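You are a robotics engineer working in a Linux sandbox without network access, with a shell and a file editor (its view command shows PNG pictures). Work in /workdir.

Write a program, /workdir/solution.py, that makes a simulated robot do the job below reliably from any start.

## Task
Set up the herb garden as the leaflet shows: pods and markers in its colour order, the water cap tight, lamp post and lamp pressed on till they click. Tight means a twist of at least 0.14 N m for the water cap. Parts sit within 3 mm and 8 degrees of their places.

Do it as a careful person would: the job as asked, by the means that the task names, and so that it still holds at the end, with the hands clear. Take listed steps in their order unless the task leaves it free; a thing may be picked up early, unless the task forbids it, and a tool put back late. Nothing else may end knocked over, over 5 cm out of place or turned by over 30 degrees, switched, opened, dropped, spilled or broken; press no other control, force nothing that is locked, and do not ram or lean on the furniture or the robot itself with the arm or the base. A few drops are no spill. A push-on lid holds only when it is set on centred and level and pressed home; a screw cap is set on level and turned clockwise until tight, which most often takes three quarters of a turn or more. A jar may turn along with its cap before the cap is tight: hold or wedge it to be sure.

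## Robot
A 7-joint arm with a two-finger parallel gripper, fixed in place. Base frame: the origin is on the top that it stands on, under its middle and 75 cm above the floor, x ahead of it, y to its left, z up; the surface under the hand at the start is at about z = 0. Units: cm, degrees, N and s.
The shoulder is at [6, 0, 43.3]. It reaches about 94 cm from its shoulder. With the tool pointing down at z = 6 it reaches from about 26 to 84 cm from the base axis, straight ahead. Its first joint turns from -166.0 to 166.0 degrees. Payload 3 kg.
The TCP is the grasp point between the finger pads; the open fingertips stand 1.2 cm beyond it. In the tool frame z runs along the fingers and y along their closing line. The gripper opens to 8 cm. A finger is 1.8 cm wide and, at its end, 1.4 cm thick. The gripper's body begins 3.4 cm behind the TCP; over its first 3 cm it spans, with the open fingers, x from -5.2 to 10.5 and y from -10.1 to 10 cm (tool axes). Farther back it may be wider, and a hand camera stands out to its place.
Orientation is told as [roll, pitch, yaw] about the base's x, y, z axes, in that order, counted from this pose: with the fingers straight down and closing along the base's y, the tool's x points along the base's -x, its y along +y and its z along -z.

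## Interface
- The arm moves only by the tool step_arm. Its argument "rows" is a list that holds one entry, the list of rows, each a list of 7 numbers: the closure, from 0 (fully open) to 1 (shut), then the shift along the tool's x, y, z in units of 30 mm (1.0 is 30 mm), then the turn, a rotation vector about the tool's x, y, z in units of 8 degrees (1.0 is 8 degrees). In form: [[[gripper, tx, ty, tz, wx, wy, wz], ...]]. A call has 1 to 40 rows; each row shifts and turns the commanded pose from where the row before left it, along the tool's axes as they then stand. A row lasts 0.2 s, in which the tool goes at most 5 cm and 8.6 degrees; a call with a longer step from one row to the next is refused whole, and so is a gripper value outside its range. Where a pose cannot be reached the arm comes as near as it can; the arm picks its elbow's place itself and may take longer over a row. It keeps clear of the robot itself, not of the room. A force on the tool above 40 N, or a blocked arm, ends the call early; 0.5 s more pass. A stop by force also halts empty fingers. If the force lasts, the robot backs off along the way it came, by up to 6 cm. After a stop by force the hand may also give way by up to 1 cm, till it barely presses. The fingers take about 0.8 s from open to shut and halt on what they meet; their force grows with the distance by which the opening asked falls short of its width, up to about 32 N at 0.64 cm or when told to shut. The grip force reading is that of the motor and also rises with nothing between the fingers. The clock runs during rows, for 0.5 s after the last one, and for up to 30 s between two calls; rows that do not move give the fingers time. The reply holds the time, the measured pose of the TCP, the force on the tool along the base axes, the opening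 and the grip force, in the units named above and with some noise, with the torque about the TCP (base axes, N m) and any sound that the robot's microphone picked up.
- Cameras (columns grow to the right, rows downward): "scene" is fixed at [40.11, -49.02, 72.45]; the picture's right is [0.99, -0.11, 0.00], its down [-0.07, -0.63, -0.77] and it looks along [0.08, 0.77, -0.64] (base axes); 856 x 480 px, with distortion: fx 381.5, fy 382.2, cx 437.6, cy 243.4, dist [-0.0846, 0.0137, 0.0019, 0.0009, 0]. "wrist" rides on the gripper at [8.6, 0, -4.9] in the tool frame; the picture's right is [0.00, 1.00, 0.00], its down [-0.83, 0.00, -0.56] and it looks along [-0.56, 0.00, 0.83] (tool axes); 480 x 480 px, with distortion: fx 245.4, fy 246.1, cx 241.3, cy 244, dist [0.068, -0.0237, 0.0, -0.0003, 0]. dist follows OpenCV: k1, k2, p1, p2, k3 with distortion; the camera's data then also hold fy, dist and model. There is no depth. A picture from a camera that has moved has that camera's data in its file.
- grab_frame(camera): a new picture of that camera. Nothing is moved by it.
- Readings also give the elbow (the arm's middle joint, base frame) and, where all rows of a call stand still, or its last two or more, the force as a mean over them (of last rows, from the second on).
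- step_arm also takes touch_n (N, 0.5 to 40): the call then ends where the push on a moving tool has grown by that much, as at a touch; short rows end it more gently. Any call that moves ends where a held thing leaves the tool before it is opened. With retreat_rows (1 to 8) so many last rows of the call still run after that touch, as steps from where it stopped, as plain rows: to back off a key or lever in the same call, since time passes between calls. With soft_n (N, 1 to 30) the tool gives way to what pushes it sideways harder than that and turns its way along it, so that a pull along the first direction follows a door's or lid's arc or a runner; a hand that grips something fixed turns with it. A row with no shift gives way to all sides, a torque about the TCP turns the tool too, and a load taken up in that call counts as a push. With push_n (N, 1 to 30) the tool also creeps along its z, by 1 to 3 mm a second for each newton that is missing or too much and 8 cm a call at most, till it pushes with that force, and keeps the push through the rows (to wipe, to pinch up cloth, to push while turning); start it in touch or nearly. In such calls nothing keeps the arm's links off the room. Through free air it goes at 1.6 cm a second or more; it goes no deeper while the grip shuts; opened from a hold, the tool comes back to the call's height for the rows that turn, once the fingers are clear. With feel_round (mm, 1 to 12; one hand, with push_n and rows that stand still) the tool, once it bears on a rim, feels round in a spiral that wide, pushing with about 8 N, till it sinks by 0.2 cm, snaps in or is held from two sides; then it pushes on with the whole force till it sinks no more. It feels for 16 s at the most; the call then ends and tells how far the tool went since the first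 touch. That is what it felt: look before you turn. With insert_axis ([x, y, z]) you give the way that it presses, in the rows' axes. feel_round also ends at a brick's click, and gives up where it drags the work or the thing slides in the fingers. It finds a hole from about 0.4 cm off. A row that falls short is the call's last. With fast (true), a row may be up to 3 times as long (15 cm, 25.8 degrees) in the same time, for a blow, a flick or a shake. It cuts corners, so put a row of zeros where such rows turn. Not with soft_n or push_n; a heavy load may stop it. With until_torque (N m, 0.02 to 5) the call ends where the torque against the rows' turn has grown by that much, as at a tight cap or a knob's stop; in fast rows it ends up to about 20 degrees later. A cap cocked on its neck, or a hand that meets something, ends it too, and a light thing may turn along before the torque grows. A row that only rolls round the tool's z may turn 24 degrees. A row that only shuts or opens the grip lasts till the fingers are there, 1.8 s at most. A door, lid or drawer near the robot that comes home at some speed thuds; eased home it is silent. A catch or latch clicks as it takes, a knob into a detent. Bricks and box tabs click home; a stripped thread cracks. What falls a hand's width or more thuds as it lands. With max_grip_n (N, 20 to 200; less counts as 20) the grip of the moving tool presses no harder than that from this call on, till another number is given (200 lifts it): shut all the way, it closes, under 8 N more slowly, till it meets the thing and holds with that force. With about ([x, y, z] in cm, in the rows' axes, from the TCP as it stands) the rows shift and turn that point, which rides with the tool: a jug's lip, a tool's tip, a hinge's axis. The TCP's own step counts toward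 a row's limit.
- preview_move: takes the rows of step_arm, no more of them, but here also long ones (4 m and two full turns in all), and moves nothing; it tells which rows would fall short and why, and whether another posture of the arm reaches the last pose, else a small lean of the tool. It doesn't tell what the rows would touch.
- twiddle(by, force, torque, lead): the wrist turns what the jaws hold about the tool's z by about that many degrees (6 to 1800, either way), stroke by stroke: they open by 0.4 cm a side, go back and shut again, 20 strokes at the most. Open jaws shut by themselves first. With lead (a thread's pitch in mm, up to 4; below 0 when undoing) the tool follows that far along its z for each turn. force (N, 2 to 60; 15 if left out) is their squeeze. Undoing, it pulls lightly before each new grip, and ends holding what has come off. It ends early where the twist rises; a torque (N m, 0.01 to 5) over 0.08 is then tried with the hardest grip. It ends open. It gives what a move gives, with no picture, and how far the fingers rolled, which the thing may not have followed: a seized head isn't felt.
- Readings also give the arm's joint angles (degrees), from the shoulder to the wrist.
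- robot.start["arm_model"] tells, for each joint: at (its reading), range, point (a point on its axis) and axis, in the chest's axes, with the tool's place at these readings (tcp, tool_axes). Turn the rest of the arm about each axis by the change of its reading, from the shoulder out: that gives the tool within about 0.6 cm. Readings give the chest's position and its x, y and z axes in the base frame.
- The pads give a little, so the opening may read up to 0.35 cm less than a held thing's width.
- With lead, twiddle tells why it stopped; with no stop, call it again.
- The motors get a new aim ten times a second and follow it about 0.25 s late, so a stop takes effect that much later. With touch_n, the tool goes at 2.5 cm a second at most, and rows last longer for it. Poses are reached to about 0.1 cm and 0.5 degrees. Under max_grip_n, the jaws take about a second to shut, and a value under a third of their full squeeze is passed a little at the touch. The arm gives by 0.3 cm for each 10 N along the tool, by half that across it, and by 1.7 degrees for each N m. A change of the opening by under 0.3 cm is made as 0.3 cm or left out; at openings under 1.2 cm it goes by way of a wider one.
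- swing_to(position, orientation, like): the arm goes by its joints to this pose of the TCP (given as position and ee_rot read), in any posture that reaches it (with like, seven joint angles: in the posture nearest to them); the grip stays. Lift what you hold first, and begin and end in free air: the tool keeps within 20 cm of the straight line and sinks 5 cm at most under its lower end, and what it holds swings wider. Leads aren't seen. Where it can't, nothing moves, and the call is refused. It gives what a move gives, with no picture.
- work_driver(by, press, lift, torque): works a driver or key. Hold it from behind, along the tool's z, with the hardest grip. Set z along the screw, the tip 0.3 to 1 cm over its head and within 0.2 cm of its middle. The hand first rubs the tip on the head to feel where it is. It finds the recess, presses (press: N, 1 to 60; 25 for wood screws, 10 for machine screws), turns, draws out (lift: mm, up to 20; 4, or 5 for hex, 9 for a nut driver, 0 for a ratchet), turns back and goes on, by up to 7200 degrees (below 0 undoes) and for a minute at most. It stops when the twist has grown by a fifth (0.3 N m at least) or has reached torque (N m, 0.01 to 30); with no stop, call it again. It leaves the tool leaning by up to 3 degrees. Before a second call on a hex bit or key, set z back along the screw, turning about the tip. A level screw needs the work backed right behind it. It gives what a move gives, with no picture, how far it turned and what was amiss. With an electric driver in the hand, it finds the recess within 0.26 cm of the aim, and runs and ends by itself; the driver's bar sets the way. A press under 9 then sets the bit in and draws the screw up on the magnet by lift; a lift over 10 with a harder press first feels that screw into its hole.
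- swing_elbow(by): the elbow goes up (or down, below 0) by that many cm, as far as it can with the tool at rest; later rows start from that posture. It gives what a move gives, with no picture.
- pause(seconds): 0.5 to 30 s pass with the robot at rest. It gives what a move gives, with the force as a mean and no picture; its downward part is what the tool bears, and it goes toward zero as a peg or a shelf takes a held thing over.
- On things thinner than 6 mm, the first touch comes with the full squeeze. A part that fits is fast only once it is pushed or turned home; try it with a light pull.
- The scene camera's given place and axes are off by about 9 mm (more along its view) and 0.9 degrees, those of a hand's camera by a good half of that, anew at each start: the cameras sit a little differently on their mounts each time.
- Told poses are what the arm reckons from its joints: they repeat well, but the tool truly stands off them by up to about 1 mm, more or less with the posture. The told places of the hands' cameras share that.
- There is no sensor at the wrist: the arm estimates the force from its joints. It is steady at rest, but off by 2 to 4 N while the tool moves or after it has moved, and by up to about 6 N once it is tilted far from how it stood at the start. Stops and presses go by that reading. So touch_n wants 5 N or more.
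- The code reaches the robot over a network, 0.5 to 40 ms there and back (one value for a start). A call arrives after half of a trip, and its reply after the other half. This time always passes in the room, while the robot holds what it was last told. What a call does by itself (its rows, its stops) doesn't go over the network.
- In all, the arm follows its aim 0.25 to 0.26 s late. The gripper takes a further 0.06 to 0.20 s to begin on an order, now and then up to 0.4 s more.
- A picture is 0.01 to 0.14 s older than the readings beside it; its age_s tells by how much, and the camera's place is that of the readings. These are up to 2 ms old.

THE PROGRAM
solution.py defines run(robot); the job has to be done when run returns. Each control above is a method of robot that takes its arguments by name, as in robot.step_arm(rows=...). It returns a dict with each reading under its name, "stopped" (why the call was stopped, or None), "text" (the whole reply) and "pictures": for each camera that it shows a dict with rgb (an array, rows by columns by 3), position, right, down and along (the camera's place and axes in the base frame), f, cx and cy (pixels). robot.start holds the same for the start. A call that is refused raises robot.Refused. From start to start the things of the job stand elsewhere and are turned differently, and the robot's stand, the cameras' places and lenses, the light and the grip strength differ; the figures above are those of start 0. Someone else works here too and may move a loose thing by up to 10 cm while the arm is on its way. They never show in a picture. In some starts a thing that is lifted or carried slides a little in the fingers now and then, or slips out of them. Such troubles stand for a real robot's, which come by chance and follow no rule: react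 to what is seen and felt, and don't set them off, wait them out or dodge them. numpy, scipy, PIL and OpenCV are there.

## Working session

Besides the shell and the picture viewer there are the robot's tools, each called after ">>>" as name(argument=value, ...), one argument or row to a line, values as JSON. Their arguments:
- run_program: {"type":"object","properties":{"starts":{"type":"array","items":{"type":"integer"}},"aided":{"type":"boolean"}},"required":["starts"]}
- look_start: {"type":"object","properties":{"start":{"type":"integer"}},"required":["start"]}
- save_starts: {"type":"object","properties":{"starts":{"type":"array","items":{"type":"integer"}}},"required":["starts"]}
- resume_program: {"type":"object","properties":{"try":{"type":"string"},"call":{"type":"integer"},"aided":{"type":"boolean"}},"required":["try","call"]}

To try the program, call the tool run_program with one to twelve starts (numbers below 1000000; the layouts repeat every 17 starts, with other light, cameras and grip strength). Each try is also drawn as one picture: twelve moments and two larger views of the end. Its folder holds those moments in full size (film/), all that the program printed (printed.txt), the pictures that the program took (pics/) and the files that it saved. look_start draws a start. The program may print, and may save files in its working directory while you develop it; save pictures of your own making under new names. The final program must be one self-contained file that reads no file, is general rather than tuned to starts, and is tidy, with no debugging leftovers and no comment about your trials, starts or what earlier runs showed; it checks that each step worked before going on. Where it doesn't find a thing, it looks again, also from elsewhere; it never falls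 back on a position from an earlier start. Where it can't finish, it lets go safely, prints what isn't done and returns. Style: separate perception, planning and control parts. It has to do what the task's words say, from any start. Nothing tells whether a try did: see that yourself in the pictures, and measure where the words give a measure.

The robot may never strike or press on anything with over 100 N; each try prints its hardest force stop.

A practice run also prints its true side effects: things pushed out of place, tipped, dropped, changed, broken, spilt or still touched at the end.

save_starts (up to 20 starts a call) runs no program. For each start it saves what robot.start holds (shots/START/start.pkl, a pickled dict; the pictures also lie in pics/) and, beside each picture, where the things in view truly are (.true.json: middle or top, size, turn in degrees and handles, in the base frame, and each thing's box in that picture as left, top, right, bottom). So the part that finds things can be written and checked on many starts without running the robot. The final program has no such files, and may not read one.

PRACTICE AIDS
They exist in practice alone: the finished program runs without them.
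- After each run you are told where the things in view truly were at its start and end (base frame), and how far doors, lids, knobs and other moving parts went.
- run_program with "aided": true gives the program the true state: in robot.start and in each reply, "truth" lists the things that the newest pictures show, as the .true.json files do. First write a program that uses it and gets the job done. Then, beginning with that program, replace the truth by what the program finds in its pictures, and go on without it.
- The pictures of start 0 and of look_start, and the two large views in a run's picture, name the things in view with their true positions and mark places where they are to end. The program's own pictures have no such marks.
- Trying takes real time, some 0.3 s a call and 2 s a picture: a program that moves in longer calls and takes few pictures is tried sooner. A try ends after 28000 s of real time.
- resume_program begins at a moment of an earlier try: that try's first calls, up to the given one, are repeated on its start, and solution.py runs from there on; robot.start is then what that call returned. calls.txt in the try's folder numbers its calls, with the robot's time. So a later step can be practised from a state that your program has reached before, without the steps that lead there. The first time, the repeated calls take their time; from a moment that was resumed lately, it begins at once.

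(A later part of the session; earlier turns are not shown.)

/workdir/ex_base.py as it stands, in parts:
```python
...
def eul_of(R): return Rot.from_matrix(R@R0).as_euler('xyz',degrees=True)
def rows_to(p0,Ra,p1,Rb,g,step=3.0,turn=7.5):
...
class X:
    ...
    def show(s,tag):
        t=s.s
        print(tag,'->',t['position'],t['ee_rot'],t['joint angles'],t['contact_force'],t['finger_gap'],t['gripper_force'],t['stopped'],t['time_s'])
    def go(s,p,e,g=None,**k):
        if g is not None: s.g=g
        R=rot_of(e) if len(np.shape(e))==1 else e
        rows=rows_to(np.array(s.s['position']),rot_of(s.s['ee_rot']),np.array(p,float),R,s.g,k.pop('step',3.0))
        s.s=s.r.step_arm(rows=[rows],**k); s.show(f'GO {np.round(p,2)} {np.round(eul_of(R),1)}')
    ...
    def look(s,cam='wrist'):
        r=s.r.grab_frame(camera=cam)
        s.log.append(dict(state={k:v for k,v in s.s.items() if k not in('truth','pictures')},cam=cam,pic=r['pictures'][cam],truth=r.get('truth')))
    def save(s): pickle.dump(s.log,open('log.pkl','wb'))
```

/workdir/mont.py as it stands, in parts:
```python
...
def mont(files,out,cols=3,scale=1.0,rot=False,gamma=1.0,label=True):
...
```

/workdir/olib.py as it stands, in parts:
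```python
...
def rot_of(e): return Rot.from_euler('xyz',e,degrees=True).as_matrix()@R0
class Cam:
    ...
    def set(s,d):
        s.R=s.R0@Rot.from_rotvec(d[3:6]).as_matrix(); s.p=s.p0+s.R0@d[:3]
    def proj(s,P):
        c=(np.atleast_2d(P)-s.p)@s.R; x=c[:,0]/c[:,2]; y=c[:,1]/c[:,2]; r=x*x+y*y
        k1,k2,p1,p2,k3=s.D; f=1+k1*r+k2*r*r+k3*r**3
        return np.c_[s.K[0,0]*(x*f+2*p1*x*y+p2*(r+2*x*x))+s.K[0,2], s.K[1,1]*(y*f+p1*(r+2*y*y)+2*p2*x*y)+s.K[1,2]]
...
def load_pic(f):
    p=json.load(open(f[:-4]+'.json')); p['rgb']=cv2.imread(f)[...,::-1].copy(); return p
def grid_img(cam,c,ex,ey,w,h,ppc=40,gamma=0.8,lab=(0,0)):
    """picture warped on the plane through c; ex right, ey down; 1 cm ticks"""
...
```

View /workdir/tmp/a.png

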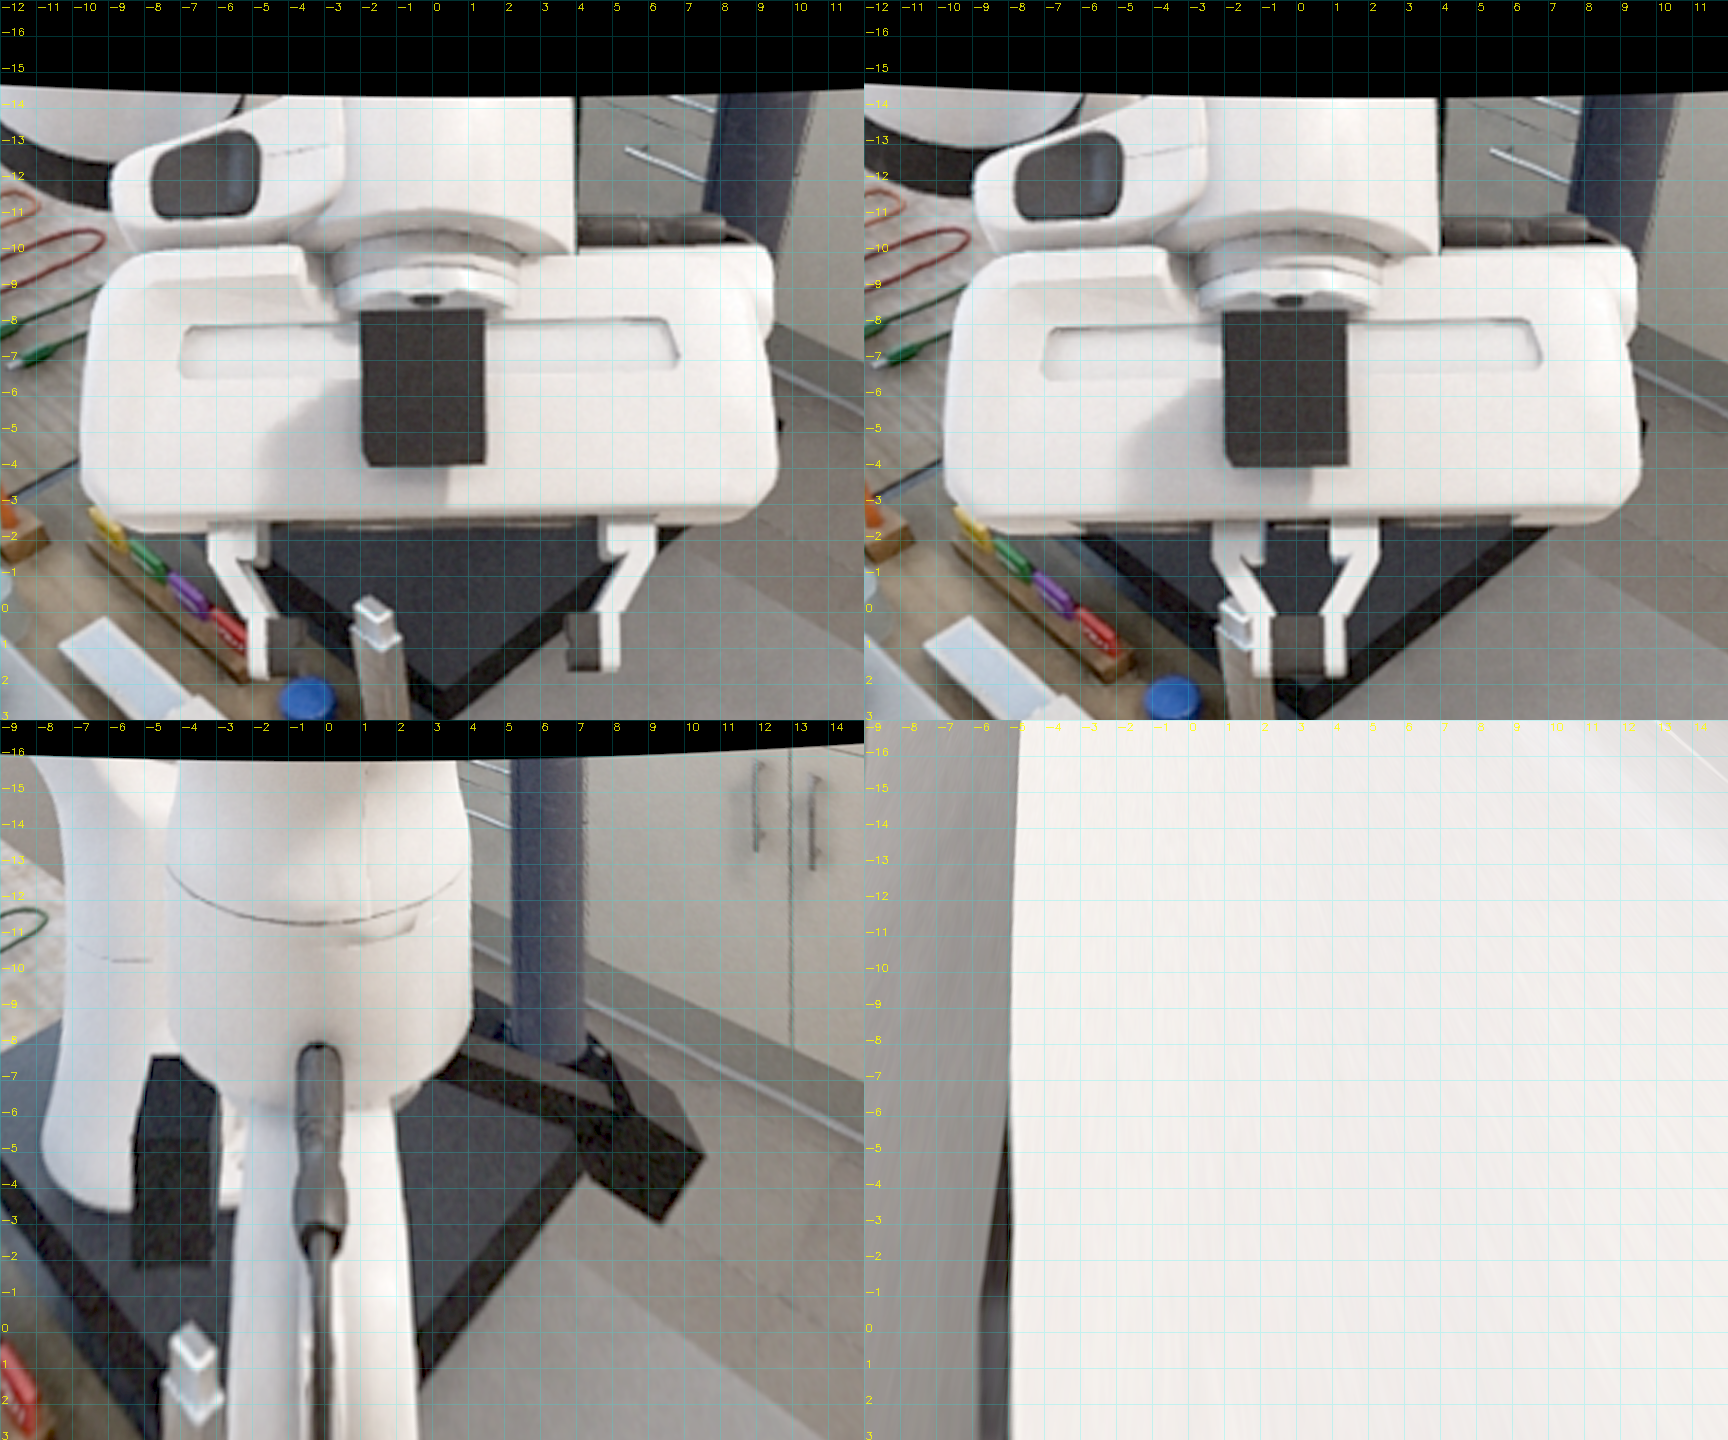

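```bash
cd /workdir; python3 - <<'EOF'
from olib import *
from mont import mont
L=pickle.load(open('runs/003_start2/log.pkl','rb'))
ims=[grid_img(Cam(L[i]['pic']),[36.2,15.7,8.9],[0,-1,0],[-1,0,0],42,16,22,1.0) for i in (11,12,13,14,15,18)]
mont(ims,'tmp/a.png',2)
EOF
```

```text
(no output)
```

View /workdir/tmp/a.png

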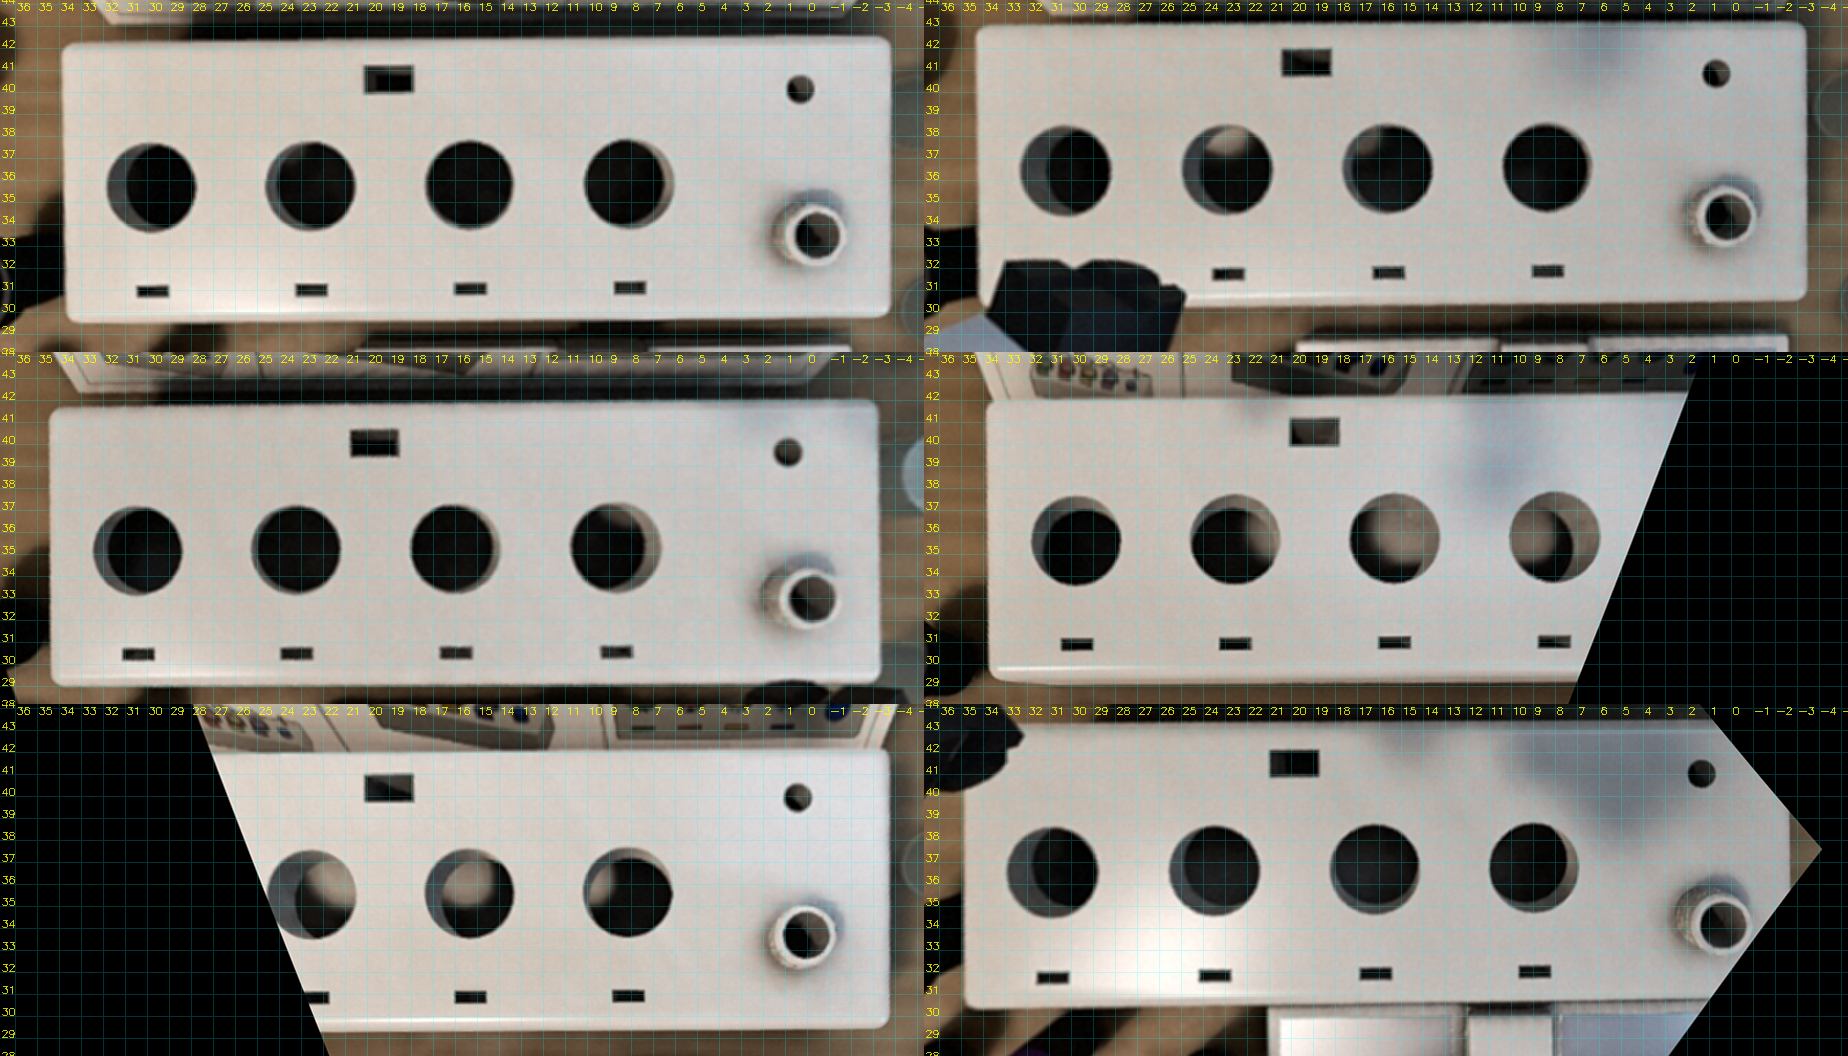

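```bash
cd /workdir; cat > fit0.py <<'EOF'
from olib import *
import sys
def circle(c,r,n):
    a=np.arange(n)*2*np.pi/n; d=np.c_[np.cos(a),np.sin(a),0*a]; return np.array(c)+r*d,d
def rect(c,hx,hy,n):
    P=[];D=[]
    for s in(-1,1):
        for t in np.linspace(-1,1,n)*0.7: P.append([c[0]+s*hx,c[1]+t*hy,c[2]]); D.append([s,0,0])
        for t in np.linspace(-1,1,3)*0.4: P.append([c[0]+t*hx,c[1]+s*hy,c[2]]); D.append([0,s,0])
    return np.array(P),np.array(D,float)
names='y0 pitch r sx shx shy px py phx phy gx gy gr nx ny nz nr'.split()
m0=np.array([15,7.333,2.05,-4.75,0.28,0.75,4.85,4,0.65,1.15,4.2,-14.8,0.65,-2.2,-14.8,1.2,1.0])
def model(m):
    m=dict(zip(names,m)); parts=[]
    for i in range(4):
        y=15-i*m['pitch']; parts+= [circle([0,y,0],m['r'],40),rect([m['sx'],y,0],m['shx'],m['shy'],6)]
    parts+=[rect([m['px'],m['py'],0],m['phx'],m['phy'],8),circle([m['gx'],m['gy'],0],m['gr'],20),circle([m['nx'],m['ny'],m['nz']],m['nr'],24)]
    return np.vstack([p[0] for p in parts]),np.vstack([p[1] for p in parts])
def world(x):
    P,D=model(x[10:]); R=Rot.from_rotvec([0,0,x[9]]).as_matrix(); return P@R.T+x[6:9],D@R.T
def measure(c,P,D,w):
    uv=c.proj(P); T=np.cross([0,0,1.],D); t=c.proj(P+0.01*T)-uv; n=np.c_[t[:,1],-t[:,0]]; n/=np.linalg.norm(n,axis=1)[:,None]
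    n*=np.sign(((c.proj(P+0.01*D)-uv)*n).sum(1))[:,None]
    s=np.arange(-w-1,w+1.01,0.25); q=(uv[:,None]+n[:,None]*s[None,:,None]).astype(np.float32)
    pr=cv2.remap(c.gray,q[...,0],q[...,1],cv2.INTER_CUBIC)
    g=(pr[:,4:]-pr[:,:-4]); s=s[2:-2]
    g=cv2.GaussianBlur(g,(5,1),1.0)
    k=g[:,1:-1].argmax(1)+1; i=np.arange(len(k)); a,b,cc=g[i,k-1],g[i,k],g[i,k+1]
    off=s[k]+0.25*np.clip(0.5*(a-cc)/np.minimum(a-2*b+cc,-1e-6),-1,1)
    ok=(b>8)&(b>=a)&(b>=cc)&(uv>4).all(1)&(uv<475).all(1)&(pr[:,-1]>60)
    return ok,uv+n*off[:,None],n
def fit(cams,x,free,ws=(10,8,5,3,2,1.5,1.5)):
    for c in cams: c.gray=cv2.cvtColor(c.rgb,cv2.COLOR_RGB2GRAY).astype(np.float32)
    for it,w in enumerate(ws):
        fr=np.arange(10) if w>3 else free
        P,D=world(x); M=[]
        for c in cams: c.set(x[:6]); M.append(measure(c,P,D,w))
        def res(z):
            y=x.copy(); y[fr]=z; P,D=world(y); out=[]
            for c,(ok,q,n) in zip(cams,M):
                c.set(y[:6]); out.append(((c.proj(P[ok])-q[ok])*n[ok]).sum(1))
            return np.concatenate(out+[y[:3]/0.5*0.3,y[3:6]/0.01*0.3])
        r=least_squares(res,x[fr],loss='cauchy',f_scale=max(0.3,w/5),x_scale='jac'); x[fr]=r.x
    print('n',len(r.fun),'mad',np.median(abs(r.fun)).round(3))
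    print('he',x[:3].round(3),np.degrees(x[3:6]).round(2),'pose',x[6:9].round(3),np.degrees(x[9]).round(2)); print({a:round(float(b),3) for a,b in zip(names,x[10:])})
    # per view shift
    for c,(ok,q,n) in zip(cams,M):
        P,D=world(x); c.set(x[:6])
        rr=least_squares(lambda d:((c.proj(P[ok]+[d[0],d[1],d[2]])-q[ok])*n[ok]).sum(1),np.zeros(3),loss='cauchy',f_scale=0.3)
        print('  view',ok.sum(),rr.x.round(3),np.median(abs(rr.fun)).round(3))
    return x
if __name__=='__main__':
    L=pickle.load(open('runs/003_start2/log.pkl','rb'))
    cams=[Cam(L[i]['pic']) for i in (11,12,13,14,15,16,18)]
    x=np.r_[np.zeros(6),36.2,15.7,8.9,0,m0]
    fit(cams,x,np.r_[0:10,11:len(x)],(14,12,10,8,5,3,2,1.5,1.5))
    cams=[Cam(load_pic(f'runs/002_start0/pics/{i:03d}_wrist.png')) for i in (2,5,7,10,12,14,22,25,27,29,31,34,36)]
    x=np.r_[np.zeros(6),36.2,15.7,8.9,0,m0]
    x=fit(cams,x,np.r_[0:10,11:len(x)],(14,12,10,8,5,3,2,1.5,1.5)); np.save('tmp/he0.npy',x[:6])
EOF
python3 fit0.py
```

```text
n 1855 mad 0.13
he [0.602 0.469 0.407] [0.63 0.16 0.41] pose [36.016 15.451  8.758] 0.05
{'y0': 15.0, 'pitch': 7.196, 'r': 2.017, 'sx': -4.691, 'shx': 0.267, 'shy': 0.716, 'px': 4.798, 'py': 4.204, 'phx': 0.61, 'phy': 1.106, 'gx': 4.195, 'gy': -14.276, 'gr': 0.624, 'nx': -2.196, 'ny': -14.269, 'nz': 1.285, 'nr': 0.975}
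  view 296 [ 0.013  0.001 -0.001] 0.101
  view 278 [-0.006  0.005 -0.01 ] 0.081
  view 293 [-0.017  0.001 -0.006] 0.094
  view 253 [ 0.009  0.002 -0.009] 0.118
  view 220 [ 0.003 -0.013  0.001] 0.112
  view 212 [ 0.001  0.015 -0.001] 0.13
  view 297 [-0.    -0.01   0.011] 0.111
n 1874 mad 0.158
he [ 1.579  0.109 -0.129] [ 0.28 -0.12 -0.51] pose [35.997 16.848  8.801] -0.02
{'y0': 15.0, 'pitch': 7.208, 'r': 2.032, 'sx': -4.709, 'shx': 0.271, 'shy': 0.716, 'px': 4.792, 'py': 4.184, 'phx': 0.62, 'phy': 1.121, 'gx': 4.196, 'gy': -14.329, 'gr': 0.63, 'nx': -2.211, 'ny': -14.317, 'nz': 1.302, 'nr': 0.976}
  view 293 [ 0.007 -0.002  0.005] 0.117
  view 146 [-0.007 -0.004 -0.006] 0.111
  view 82 [0.004 0.009 0.003] 0.114
  view 81 [-0.    -0.011  0.035] 0.093
  view 30 [-0.006 -0.009  0.016] 0.12
  view 46 [-0.032  0.015  0.036] 0.176
  view 296 [-0.02  -0.022 -0.025] 0.14
  view 195 [ 0.001  0.016 -0.041] 0.102
  view 66 [-0.001 -0.002  0.001] 0.108
  view 90 [ 0.013  0.017 -0.006] 0.115
  view 215 [0.006 0.002 0.004] 0.105
  view 208 [ 0.008  0.013 -0.016] 0.11
  view 120 [-0.013 -0.012 -0.033] 0.094
```

```bash
cd /workdir
cat > ex3.py <<'EOF'
def aim(eye,at,roll=0):
    """tool pose that puts the wrist camera at eye looking at a point; the fingers are on the upper side for roll 0"""
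    a=np.array(at,float)-eye; a/=np.linalg.norm(a)
    r=np.cross([0,0,1.],a); r/=np.linalg.norm(r); d=np.cross(a,r)
    C=np.c_[r,d,a]@Rot.from_rotvec([0,0,np.radians(roll)]).as_matrix()
    Ct=np.array([[0,1,0],[-.826,0,-.5636],[-.5636,0,.826]]).T
    R=C@Ct.T
    return np.array(eye)-R@[8.6,0,-4.9],R
def run(robot):
    x=X(robot)
    def swing(p,R,like=None):
        try:
            k={} if like is None else dict(like=like)
            x.s=robot.swing_to(position=[float(v) for v in p],orientation=[float(v) for v in eul_of(R)],**k); x.show('SW %s %s'%(np.round(p,1),np.round(eul_of(R),1))); return True
        except robot.Refused as e:
            print('refused',p,e); return False
    x.go([24,34,32],[0,0,45])
    x.go([26,36,32],[-55,0,-45]); 
    x.go([22,30,36],[0,0,-30])
    swing([27,37,34],rot_of([55,0,-45])); x.look('scene')
    swing([38,15,30],rot_of([0,30,0]),[15,-5,0,145,0,70,15])
    for p,e in (([42,15,26],[0,30,0]),([38,15,26],[0,25,70]),([38,15,26],[0,25,-70])):
        x.go(p,e); x.look()
    x.go([38,15,28],[0,30,0])
    for p,e in (([36,0,18],[0,60,0]),([36,10,18],[0,60,0]),([36,18,22],[0,75,0]),([36,-10,18],[0,60,0]),([40,-10,14],[0,50,0]),([34,-14,22],[0,45,30]),([32,8,24],[0,45,0]),([36,38,24],[0,50,0]),([40,38,16],[0,70,0]),([30,40,26],[0,40,0])):
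        x.go(p,e); x.look()
    x.go([34,0,24],[0,20,0])
    for y in (-10.8,-5.8,-0.8,4.2,9.2):
      for yaw in (0,):
        for pitch in (0,10,20,30,40,50):
            rows=rows_to(np.array(x.s['position']),rot_of(x.s['ee_rot']),np.array([24,y,14.]),rot_of([0,pitch,yaw]),0)+rows_to(np.array([24,y,14.]),rot_of([0,pitch,yaw]),np.array([18,y,5.]),rot_of([0,pitch,yaw]),0)
            print(y,yaw,pitch,len(rows),robot.preview_move(rows=[rows])['text'])
    x.save()
EOF
cat ex_base.py ex3.py > solution.py
```

```text
(no output)
```

>>> run_program(
  starts=[2],
)

```text
start 2: the program ran to its end; ended at 51 s after 64 calls; force stops 1, the hardest at 40 N; side effects: none; picture: runs/004_start2/film.png
truly, at the start (base frame, cm): net pot middle [13.9, 36.0, 4.1], turned -49.0 degrees; seed pod middle [22.4, 42.9, 4.6], turned 9.0 degrees; pod dome middle [28.0, -11.1, 3.4], turned -57.0 degrees; herb marker middle [18.0, -5.8, 3.4], turned -90.0 degrees; net pot middle [31.0, 41.0, 4.1], turned -90.0 degrees; seed pod middle [21.7, 26.7, 4.6], turned -126.0 degrees; pod dome middle [28.6, -18.4, 3.4], turned 167.0 degrees; herb marker middle [18.0, 4.2, 3.4], turned -90.0 degrees; net pot middle [26.2, 49.6, 4.1], turned 53.0 degrees; seed pod middle [13.7, 46.0, 4.6], turned -117.0 degrees; pod dome middle [39.5, -9.6, 3.4], turned -90.0 degrees; herb marker middle [18.0, -10.8, 3.4], turned -90.0 degrees; net pot middle [41.1, 47.1, 4.1], turned 148.0 degrees; seed pod middle [23.9, 34.9, 4.6], turned -123.0 degrees; pod dome middle [46.9, -18.1, 3.4], turned -28.0 degrees; herb marker middle [18.0, -0.8, 3.4], turned -90.0 degrees
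truly, at the end (base frame, cm): net pot middle [13.9, 36.0, 4.1], turned -49.0 degrees; seed pod middle [22.4, 42.9, 4.6], turned 9.0 degrees; pod dome middle [28.0, -11.1, 3.4], turned -57.0 degrees; herb marker middle [18.0, -5.8, 3.4], turned -90.0 degrees; net pot middle [31.0, 41.0, 4.1], turned -90.0 degrees; seed pod middle [21.7, 26.7, 4.6], turned -126.0 degrees; pod dome middle [28.6, -18.4, 3.4], turned 167.0 degrees; herb marker middle [18.0, 4.2, 3.4], turned -90.0 degrees; net pot middle [26.2, 49.6, 4.1], turned 53.0 degrees; seed pod middle [13.7, 46.0, 4.6], turned -117.0 degrees; pod dome middle [39.5, -9.6, 3.4], turned -90.0 degrees; herb marker middle [18.0, -10.8, 3.4], turned -90.0 degrees; net pot middle [41.1, 47.1, 4.1], turned 148.0 degrees; seed pod middle [23.9, 34.9, 4.6], turned -123.0 degrees; pod dome middle [46.9, -18.1, 3.4], turned -28.0 degrees; herb marker middle [18.0, -0.8, 3.4], turned -90.0 degrees
m and 0.0 degrees; no clear posture reaches the last pose from here; it does with the tool turned by [-7.0, 11.0, 8.0] degrees about the base axes)
4.2 0 0 9 would fall short: row 3, 4, 5, 6, 7, 8, 9 (row 3: joint 4 at its end (1 is at the shoulder); short by 0.6 cm and 1.0 degrees; no clear posture reaches the last pose from here)
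4.2 0 10 9 would fall short: row 4, 5, 6, 7, 8, 9 (row 4: joint 4 at its end (1 is at the shoulder); short by 0.5 cm and 0.0 degrees; no clear posture reaches the last pose from here)
4.2 0 20 9 would fall short: row 6, 7, 8, 9 (row 6: the arm would meet the robot's body; short by 0.3 cm and 0.0 degrees; no clear posture reaches the last pose from here)
4.2 0 30 9 would fall short: row 7, 8, 9 (row 7: the arm would meet the robot's body; short by 0.8 cm and 0.0 degrees; no clear posture reaches the last pose from here; it does with the tool turned by [-18.0, 21.0, 10.0] degrees about the base axes)
4.2 0 40 9 would fall short: row 8, 9 (row 8: the arm would meet the robot's body; short by 0.9 cm and 0.0 degrees; no clear posture reaches the last pose from here; it does with the tool turned by [-8.0, 11.0, 7.0] degrees about the base axes)
4.2 0 50 9 would fall short: row 9 (row 9: the arm would meet the robot's body; short by 0.3 cm and 0.0 degrees; no clear posture reaches the last pose from here; it does with the tool turned by [-10.0, 0.0, 11.0] degrees about the base axes)
9.2 0 0 10 would fall short: row 4, 5, 6, 7, 8, 9, 10 (row 4: the arm would meet the robot's body; short by 1.3 cm and 2.0 degrees; no clear posture reaches the last pose from here; it does with the tool turned by [-21.0, 21.0, 0.0] degrees about the base axes)
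9.2 0 10 10 would fall short: row 8, 9, 10 (row 8: the arm would meet the robot's body; short by 1.5 cm and 0.0 degrees; no clear posture reaches the last pose from here; it does with the tool turned by [-15.0, 0.0, 3.0] degrees about the base axes)
9.2 0 20 10 would fall short: row 9, 10 (row 9: the arm would meet the robot's body; short by 1.6 cm and 0.0 degrees; no clear posture reaches the last pose from here; it does with the tool turned by [-14.0, 0.0, 5.0] degrees about the base axes)
9.2 0 30 10 would fall short: row 10 (row 10: the arm would meet the robot's body; short by 1.2 cm and 0.0 degrees; no clear posture reaches the last pose from here; it does with the tool turned by [-13.0, 0.0, 7.0] degrees about the base axes)
9.2 0 40 10 every row is in reach
9.2 0 50 10 every row is in reach
```

```bash
cd /workdir; cut -c1-200 runs/004_start2/printed.txt | head -19; tail -30 runs/004_start2/printed.txt | sed 's/would fall short: //; s/(1 is at the shoulder)//; s/no clear posture reaches the last pose from here/NOPOST/; s/degrees about the base axes//; s/it does with the tool turned by//; s/the arm would meet the robot.s body/BODY/' | head -22;  ls runs/004_start2/pics | grep png | tr '\n' ' '
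```

```text
GO [24 34 32] [ 0.  0. 45.] -> [23.96, 33.97, 31.99] [0.2, -0.2, 45.2] [68.8, -18.5, -7.1, 156.7, -3.1, 41.4, 19.2] [-0.2, 1.0, 0.3] 7.99 0.0 None 2.0
GO [26 36 32] [-55.   0. -45.] -> [26.04, 36.0, 31.97] [-55.1, -0.4, -45.2] [63.4, 19.8, -8.0, 111.8, 10.7, 103.3, 96.9] [3.3, -1.9, 0.9] 7.99 0.0 None 5.3
GO [22 30 36] [  0.   0. -30.] -> [22.0, 30.01, 35.89] [0.3, 0.3, -29.9] [64.9, -32.3, -3.3, 161.4, -1.9, 50.6, 93.1] [-0.2, 1.4, 0.2] 7.99 0.0 None 7.5
SW [27 37 34] [ 55.   0. -45.] -> [27.01, 36.99, 33.99] [55.2, 0.1, -45.1] [37.7, -19.0, 22.8, 155.9, -147.1, 13.8, -107.8] [-1.0, 1.0, 1.5] 7.99 0.1 None 13.0
SW [38 15 30] [ 0. 30.  0.] -> [38.03, 14.96, 29.98] [0.1, 29.9, 0.1] [23.3, -4.7, -3.2, 143.3, 10.3, 70.2, 14.2] [1.8, -0.9, 2.2] 7.99 0.1 None 18.1
GO [42 15 26] [ 0. 30.  0.] -> [41.98, 14.99, 25.98] [0.1, 30.0, 0.2] [22.4, 5.7, -3.7, 137.3, 10.4, 66.1, 11.7] [1.4, -0.2, 2.3] 7.99 0.0 None 19.0
GO [38 15 26] [ 0. 25. 70.] -> [37.95, 15.12, 26.02] [0.1, 25.0, 69.9] [28.2, -4.4, 3.4, 150.5, -18.2, 55.4, -25.1] [1.3, -0.5, 1.9] 7.99 0.1 None 21.6
GO [38 15 26] [  0.  25. -70.] -> [38.05, 14.88, 25.99] [-0.1, 24.9, -70.3] [19.5, -11.9, -1.4, 161.5, 41.5, 39.0, 53.7] [-0.1, 0.5, 1.0] 7.99 0.1 None 26.0
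GO [38 15 28] [ 0. 30.  0.] -> [38.0, 15.08, 28.0] [0.0, 29.9, 0.3] [21.0, -2.3, -0.5, 144.0, 10.8, 67.1, 13.4] [0.4, 0.0, 1.0] 7.99 0.1 None 28.6
GO [36  0 18] [ 0. 60.  0.] -> [35.99, -0.06, 17.98] [0.1, 59.8, -0.3] [11.6, 26.0, -11.3, 131.8, 4.1, 82.6, -3.9] [1.4, -0.9, 2.4] 7.99 0.1 None 30.6
GO [36 10 18] [ 0. 60.  0.] -> [35.88, 10.11, 17.96] [0.3, 60.1, 0.6] [16.9, 26.9, -4.5, 129.6, 12.0, 83.6, 3.0] [2.1, -0.4, 1.5] 7.99 0.1 None 32.0
GO [36 18 22] [ 0. 75.  0.] -> [36.01, 17.91, 22.06] [-1.8, 74.9, -1.6] [18.7, 33.6, 0.4, 116.7, 18.6, 103.1, 10.1] [1.7, -2.7, 1.7] 7.99 0.1 None 33.2
GO [ 36 -10  18] [ 0. 60.  0.] -> [35.95, -10.03, 17.82] [0.9, 60.2, 0.3] [3.1, 28.0, -14.9, 129.7, -4.6, 82.4, -10.6] [1.5, -1.0, 2.2] 7.99 0.1 None 35.8
GO [ 40 -10  14] [ 0. 50.  0.] -> [40.02, -9.92, 13.98] [-0.3, 50.2, 0.0] [2.7, 31.2, -13.7, 127.7, -2.8, 71.2, -10.3] [1.1, -1.0, 1.3] 7.99 0.0 None 37.0
GO [ 34 -14  22] [-0. 45. 30.] -> [33.96, -13.97, 21.92] [-0.3, 44.7, 29.7] [5.9, 5.7, -17.8, 149.9, -30.0, 63.8, -19.1] [2.4, -0.4, -0.3] 7.99 0.1 None 38.6
GO [32  8 24] [ 0. 45.  0.] -> [31.96, 7.91, 24.07] [0.0, 45.3, 0.1] [16.5, 2.3, -4.9, 148.9, 8.6, 73.7, 5.6] [1.6, -1.2, 0.8] 7.99 0.0 None 40.8
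GO [36 38 24] [ 0. 50.  0.] -> [36.0, 38.12, 24.06] [-0.3, 49.7, -0.2] [33.1, 28.0, 7.7, 111.9, 26.8, 82.1, 27.4] [1.1, -2.1, 0.6] 7.99 0.0 None 43.6
GO [40 38 16] [ 0. 70.  0.] -> [38.78, 38.23, 19.2] [1.5, 61.6, 1.7] [29.6, 43.9, 8.1, 97.2, 27.5, 92.8, 24.6] [2.0, -2.1, 0.8] 7.99 0.0 stopped in row 3: the force on the tool passed its limit at 40 
GO [30 40 26] [ 0. 40.  0.] -> [29.82, 39.95, 25.9] [-0.2, 39.9, -0.2] [38.2, 16.5, 10.8, 125.0, 27.9, 69.4, 32.2] [2.3, 0.2, 1.3] 7.99 0.1 None 46.4
-10.8 0 0 10 row 4, 5, 6, 7, 8, 9 (row 4: joint 4 at its end ; short by 0.5 cm and 1.0 degrees; NOPOST;  [-11.0, 11.0, 0.0] )
-10.8 0 10 10 every row is in reach
-10.8 0 20 10 every row is in reach
-10.8 0 30 10 every row is in reach
-10.8 0 40 10 every row is in reach
-10.8 0 50 10 every row is in reach
-5.8 0 0 10 row 4, 5, 6, 7, 8, 9, 10 (row 4: joint 4 at its end ; short by 1.5 cm and 2.0 degrees; NOPOST)
-5.8 0 10 10 row 5, 6, 7, 9, 10 (row 5: joint 4 at its end ; short by 0.5 cm and 0.0 degrees; NOPOST;  [21.0, 21.0, -4.0] )
-5.8 0 20 10 row 8, 9, 10 (row 8: BODY; short by 1.3 cm and 0.0 degrees; NOPOST;  [0.0, 30.0, 0.0] )
-5.8 0 30 10 row 9, 10 (row 9: BODY; short by 1.7 cm and 0.0 degrees; NOPOST;  [0.0, 15.0, 0.0] )
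-5.8 0 40 10 row 10 (row 10: BODY; short by 1.4 cm and 0.0 degrees; NOPOST;  [-8.0, 11.0, 7.0] )
-5.8 0 50 10 every row is in reach
-0.8 0 0 9 row 3, 4, 5, 6, 7, 8, 9 (row 3: joint 4 at its end ; short by 0.6 cm and 1.0 degrees; NOPOST)
-0.8 0 10 9 row 4, 5, 6, 7, 9 (row 4: joint 4 at its end ; short by 0.7 cm and 1.0 degrees; NOPOST)
-0.8 0 20 9 row 6, 7, 8, 9 (row 6: BODY; short by 0.8 cm and 0.0 degrees; NOPOST)
-0.8 0 30 9 row 7, 8, 9 (row 7: BODY; short by 1.1 cm and 0.0 degrees; NOPOST;  [0.0, 30.0, 0.0] )
-0.8 0 40 9 row 8, 9 (row 8: BODY; short by 1.4 cm and 0.0 degrees; NOPOST;  [0.0, 15.0, 0.0] )
-0.8 0 50 9 row 9 (row 9: BODY; short by 1.0 cm and 0.0 degrees; NOPOST;  [-7.0, 11.0, 8.0] )
4.2 0 0 9 row 3, 4, 5, 6, 7, 8, 9 (row 3: joint 4 at its end ; short by 0.6 cm and 1.0 degrees; NOPOST)
4.2 0 10 9 row 4, 5, 6, 7, 8, 9 (row 4: joint 4 at its end ; short by 0.5 cm and 0.0 degrees; NOPOST)
4.2 0 20 9 row 6, 7, 8, 9 (row 6: BODY; short by 0.3 cm and 0.0 degrees; NOPOST)
4.2 0 30 9 row 7, 8, 9 (row 7: BODY; short by 0.8 cm and 0.0 degrees; NOPOST;  [-18.0, 21.0, 10.0] )
000_scene.png 000_wrist.png 007_scene.png 011_wrist.png 013_wrist.png 016_wrist.png 019_wrist.png 022_wrist.png 024_wrist.png 026_wrist.png 029_wrist.png 031_wrist.png 033_wrist.png 036_wrist.png 038_wrist.png 040_wrist.png 
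```

```bash
cd /workdir; python3 - <<'EOF'
from fit0 import *
from mont import mont
L=pickle.load(open('runs/004_start2/log.pkl','rb'))
cams=[Cam(L[i]['pic']) for i in (1,2,3)]
m=np.array([15,7.2,2.02,-4.7,0.27,0.715,4.8,4.2,0.61,1.11,4.2,-14.3,0.62,-2.2,-14.3,1.3,0.98])
x=np.r_[np.zeros(6),36.0,15.5,8.8,0,m]
x=fit(cams,x,np.r_[0:10],(14,12,10,8,5,3,2,1.5,1.5)); np.save('tmp/he2.npy',x[:6])
def toolcam(l):
    c=Cam(l['pic']); R=rot_of(l['state']['ee_rot']); p=np.array(l['state']['position'])
    c.R=R.T@c.R; c.p=R.T@(c.p-p); return c
print(toolcam(L[0]).p)
ims=[grid_img(toolcam(L[0]),[3,0,-5],[1,0,0],[0,0,1],20,16,36,0.5)]
ims+=[cv2.resize((255*(L[i]['pic']['rgb'][::-1,::-1,::-1]/255.)**0.75).astype(np.uint8),None,fx=1.3,fy=1.3,interpolation=cv2.INTER_CUBIC) for i in (4,6,8,11,12)]
mont(ims,'tmp/a.png',3)
EOF
```

```text
n 870 mad 0.105
he [0.657 0.557 0.157] [0.71 0.08 0.8 ] pose [36.037 15.482  8.988] -0.34
{'y0': 15.0, 'pitch': 7.2, 'r': 2.02, 'sx': -4.7, 'shx': 0.27, 'shy': 0.715, 'px': 4.8, 'py': 4.2, 'phx': 0.61, 'phy': 1.11, 'gx': 4.2, 'gy': -14.3, 'gr': 0.62, 'nx': -2.2, 'ny': -14.3, 'nz': 1.3, 'nr': 0.98}
  view 296 [-0.    -0.    -0.003] 0.124
  view 274 [-0.     0.     0.001] 0.1
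  view 294 [0.    0.    0.002] 0.1
[ 0.08235067 27.73821032  1.88767222]
```

View /workdir/tmp/a.png

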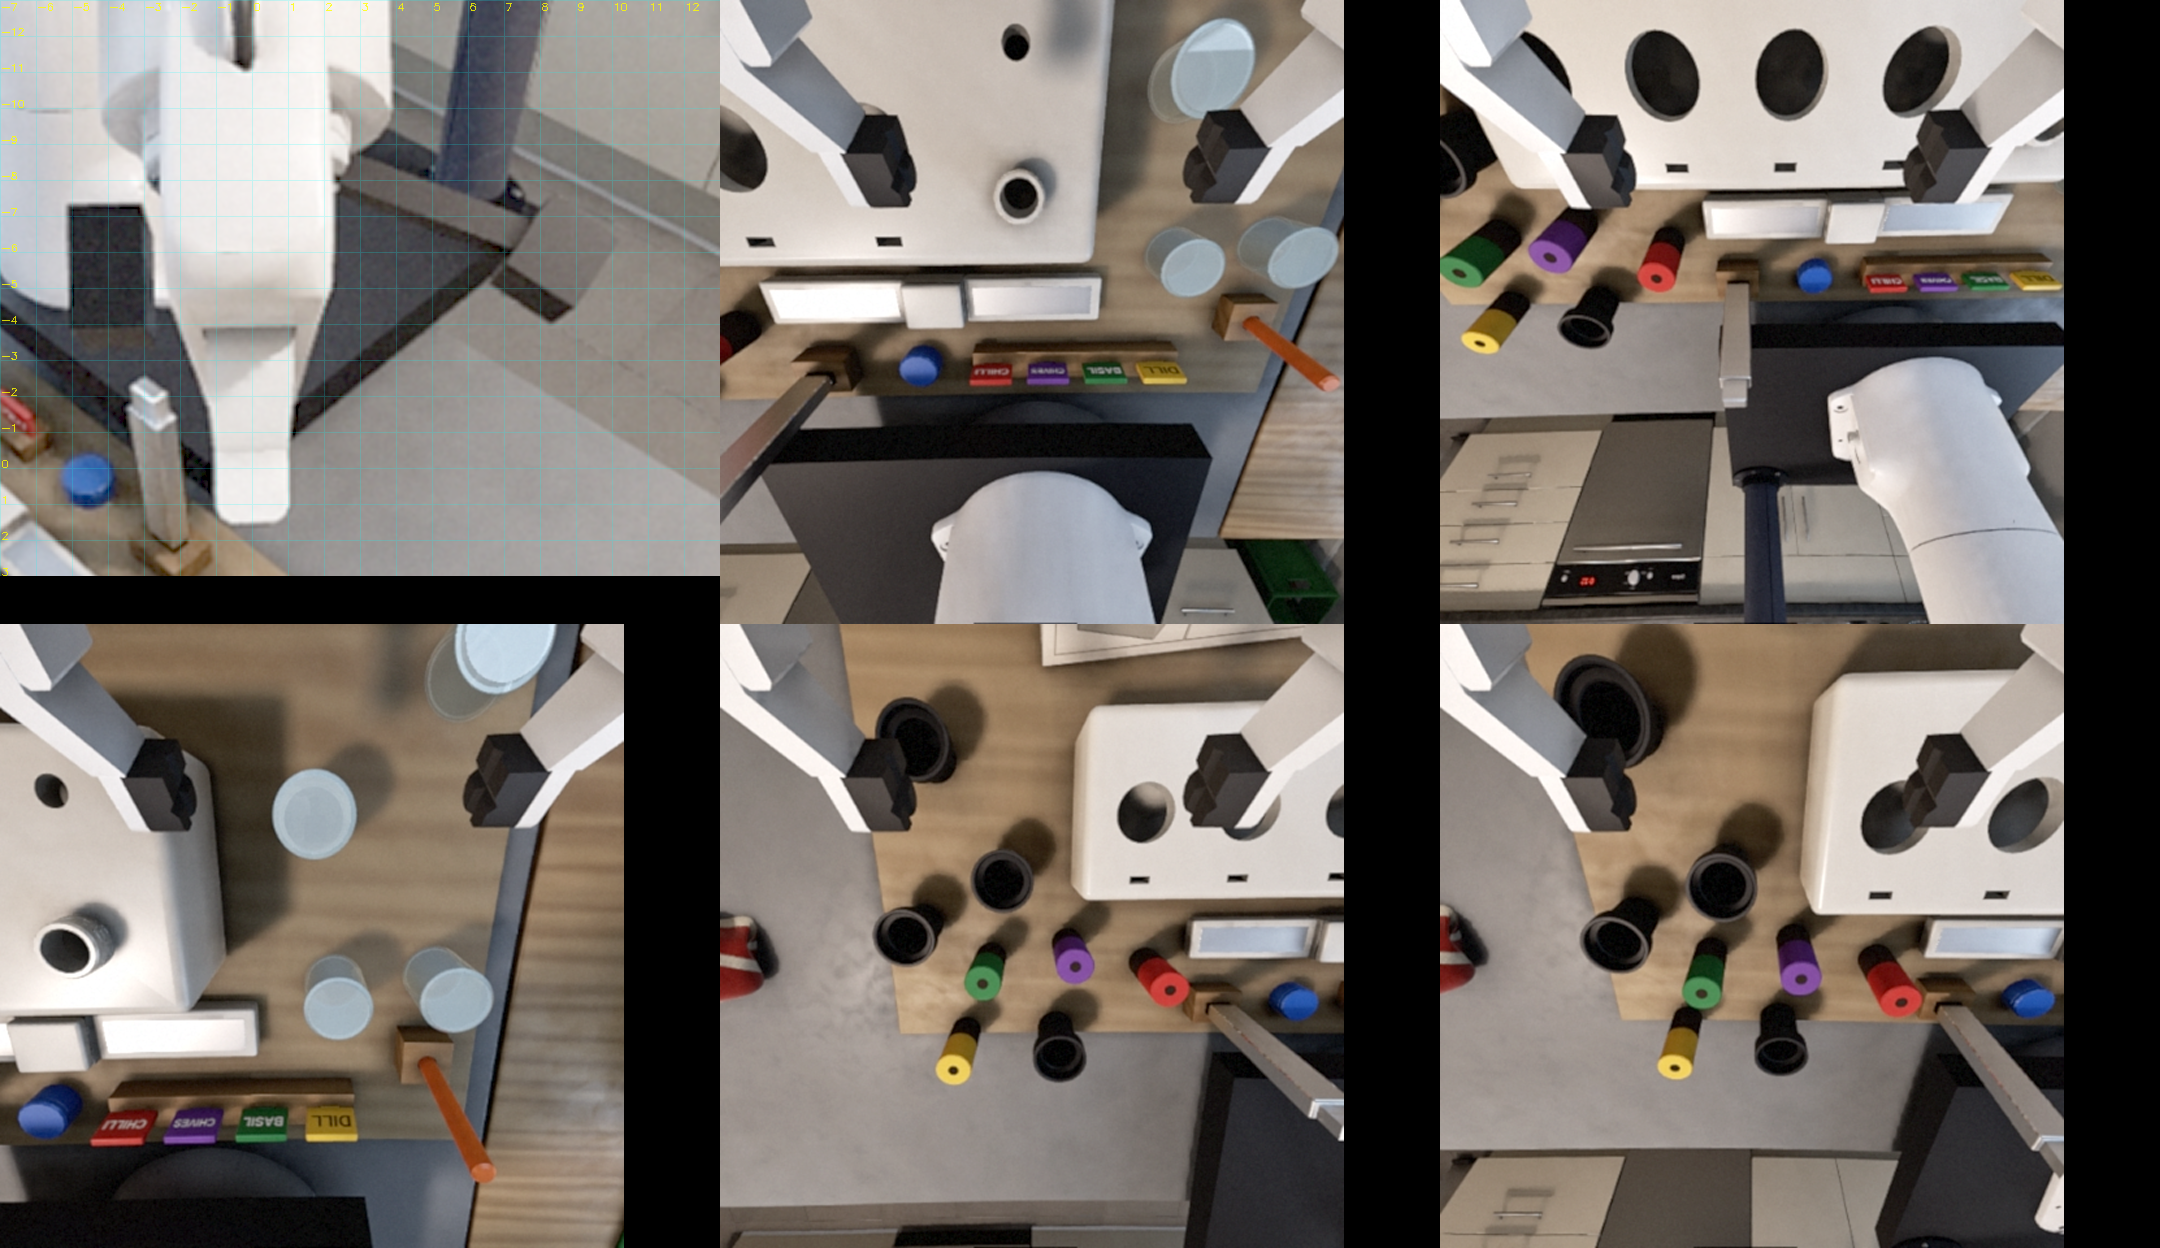

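```bash
cd /workdir
python3 - <<'EOF'
from olib import *
from mont import mont
L=pickle.load(open('runs/004_start2/log.pkl','rb'))
he=np.r_[.602,.469,.407,np.radians([.63,.16,.41])]; np.save('tmp/he2.npy',he)
C=[Cam(l['pic'],he) for l in L]
ims=[grid_img(C[i],[10,0,10],[0,-1,0],[-1,0,0],46,20,18,0.55) for i in (4,5,6,10)]
ims+=[grid_img(C[i],[14.5,0,8],[0,-1,0],[0,0,-1],46,20,18,0.55) for i in (4,6)]
mont(ims,'tmp/a.png',2)
EOF
```

```text
(no output)
```

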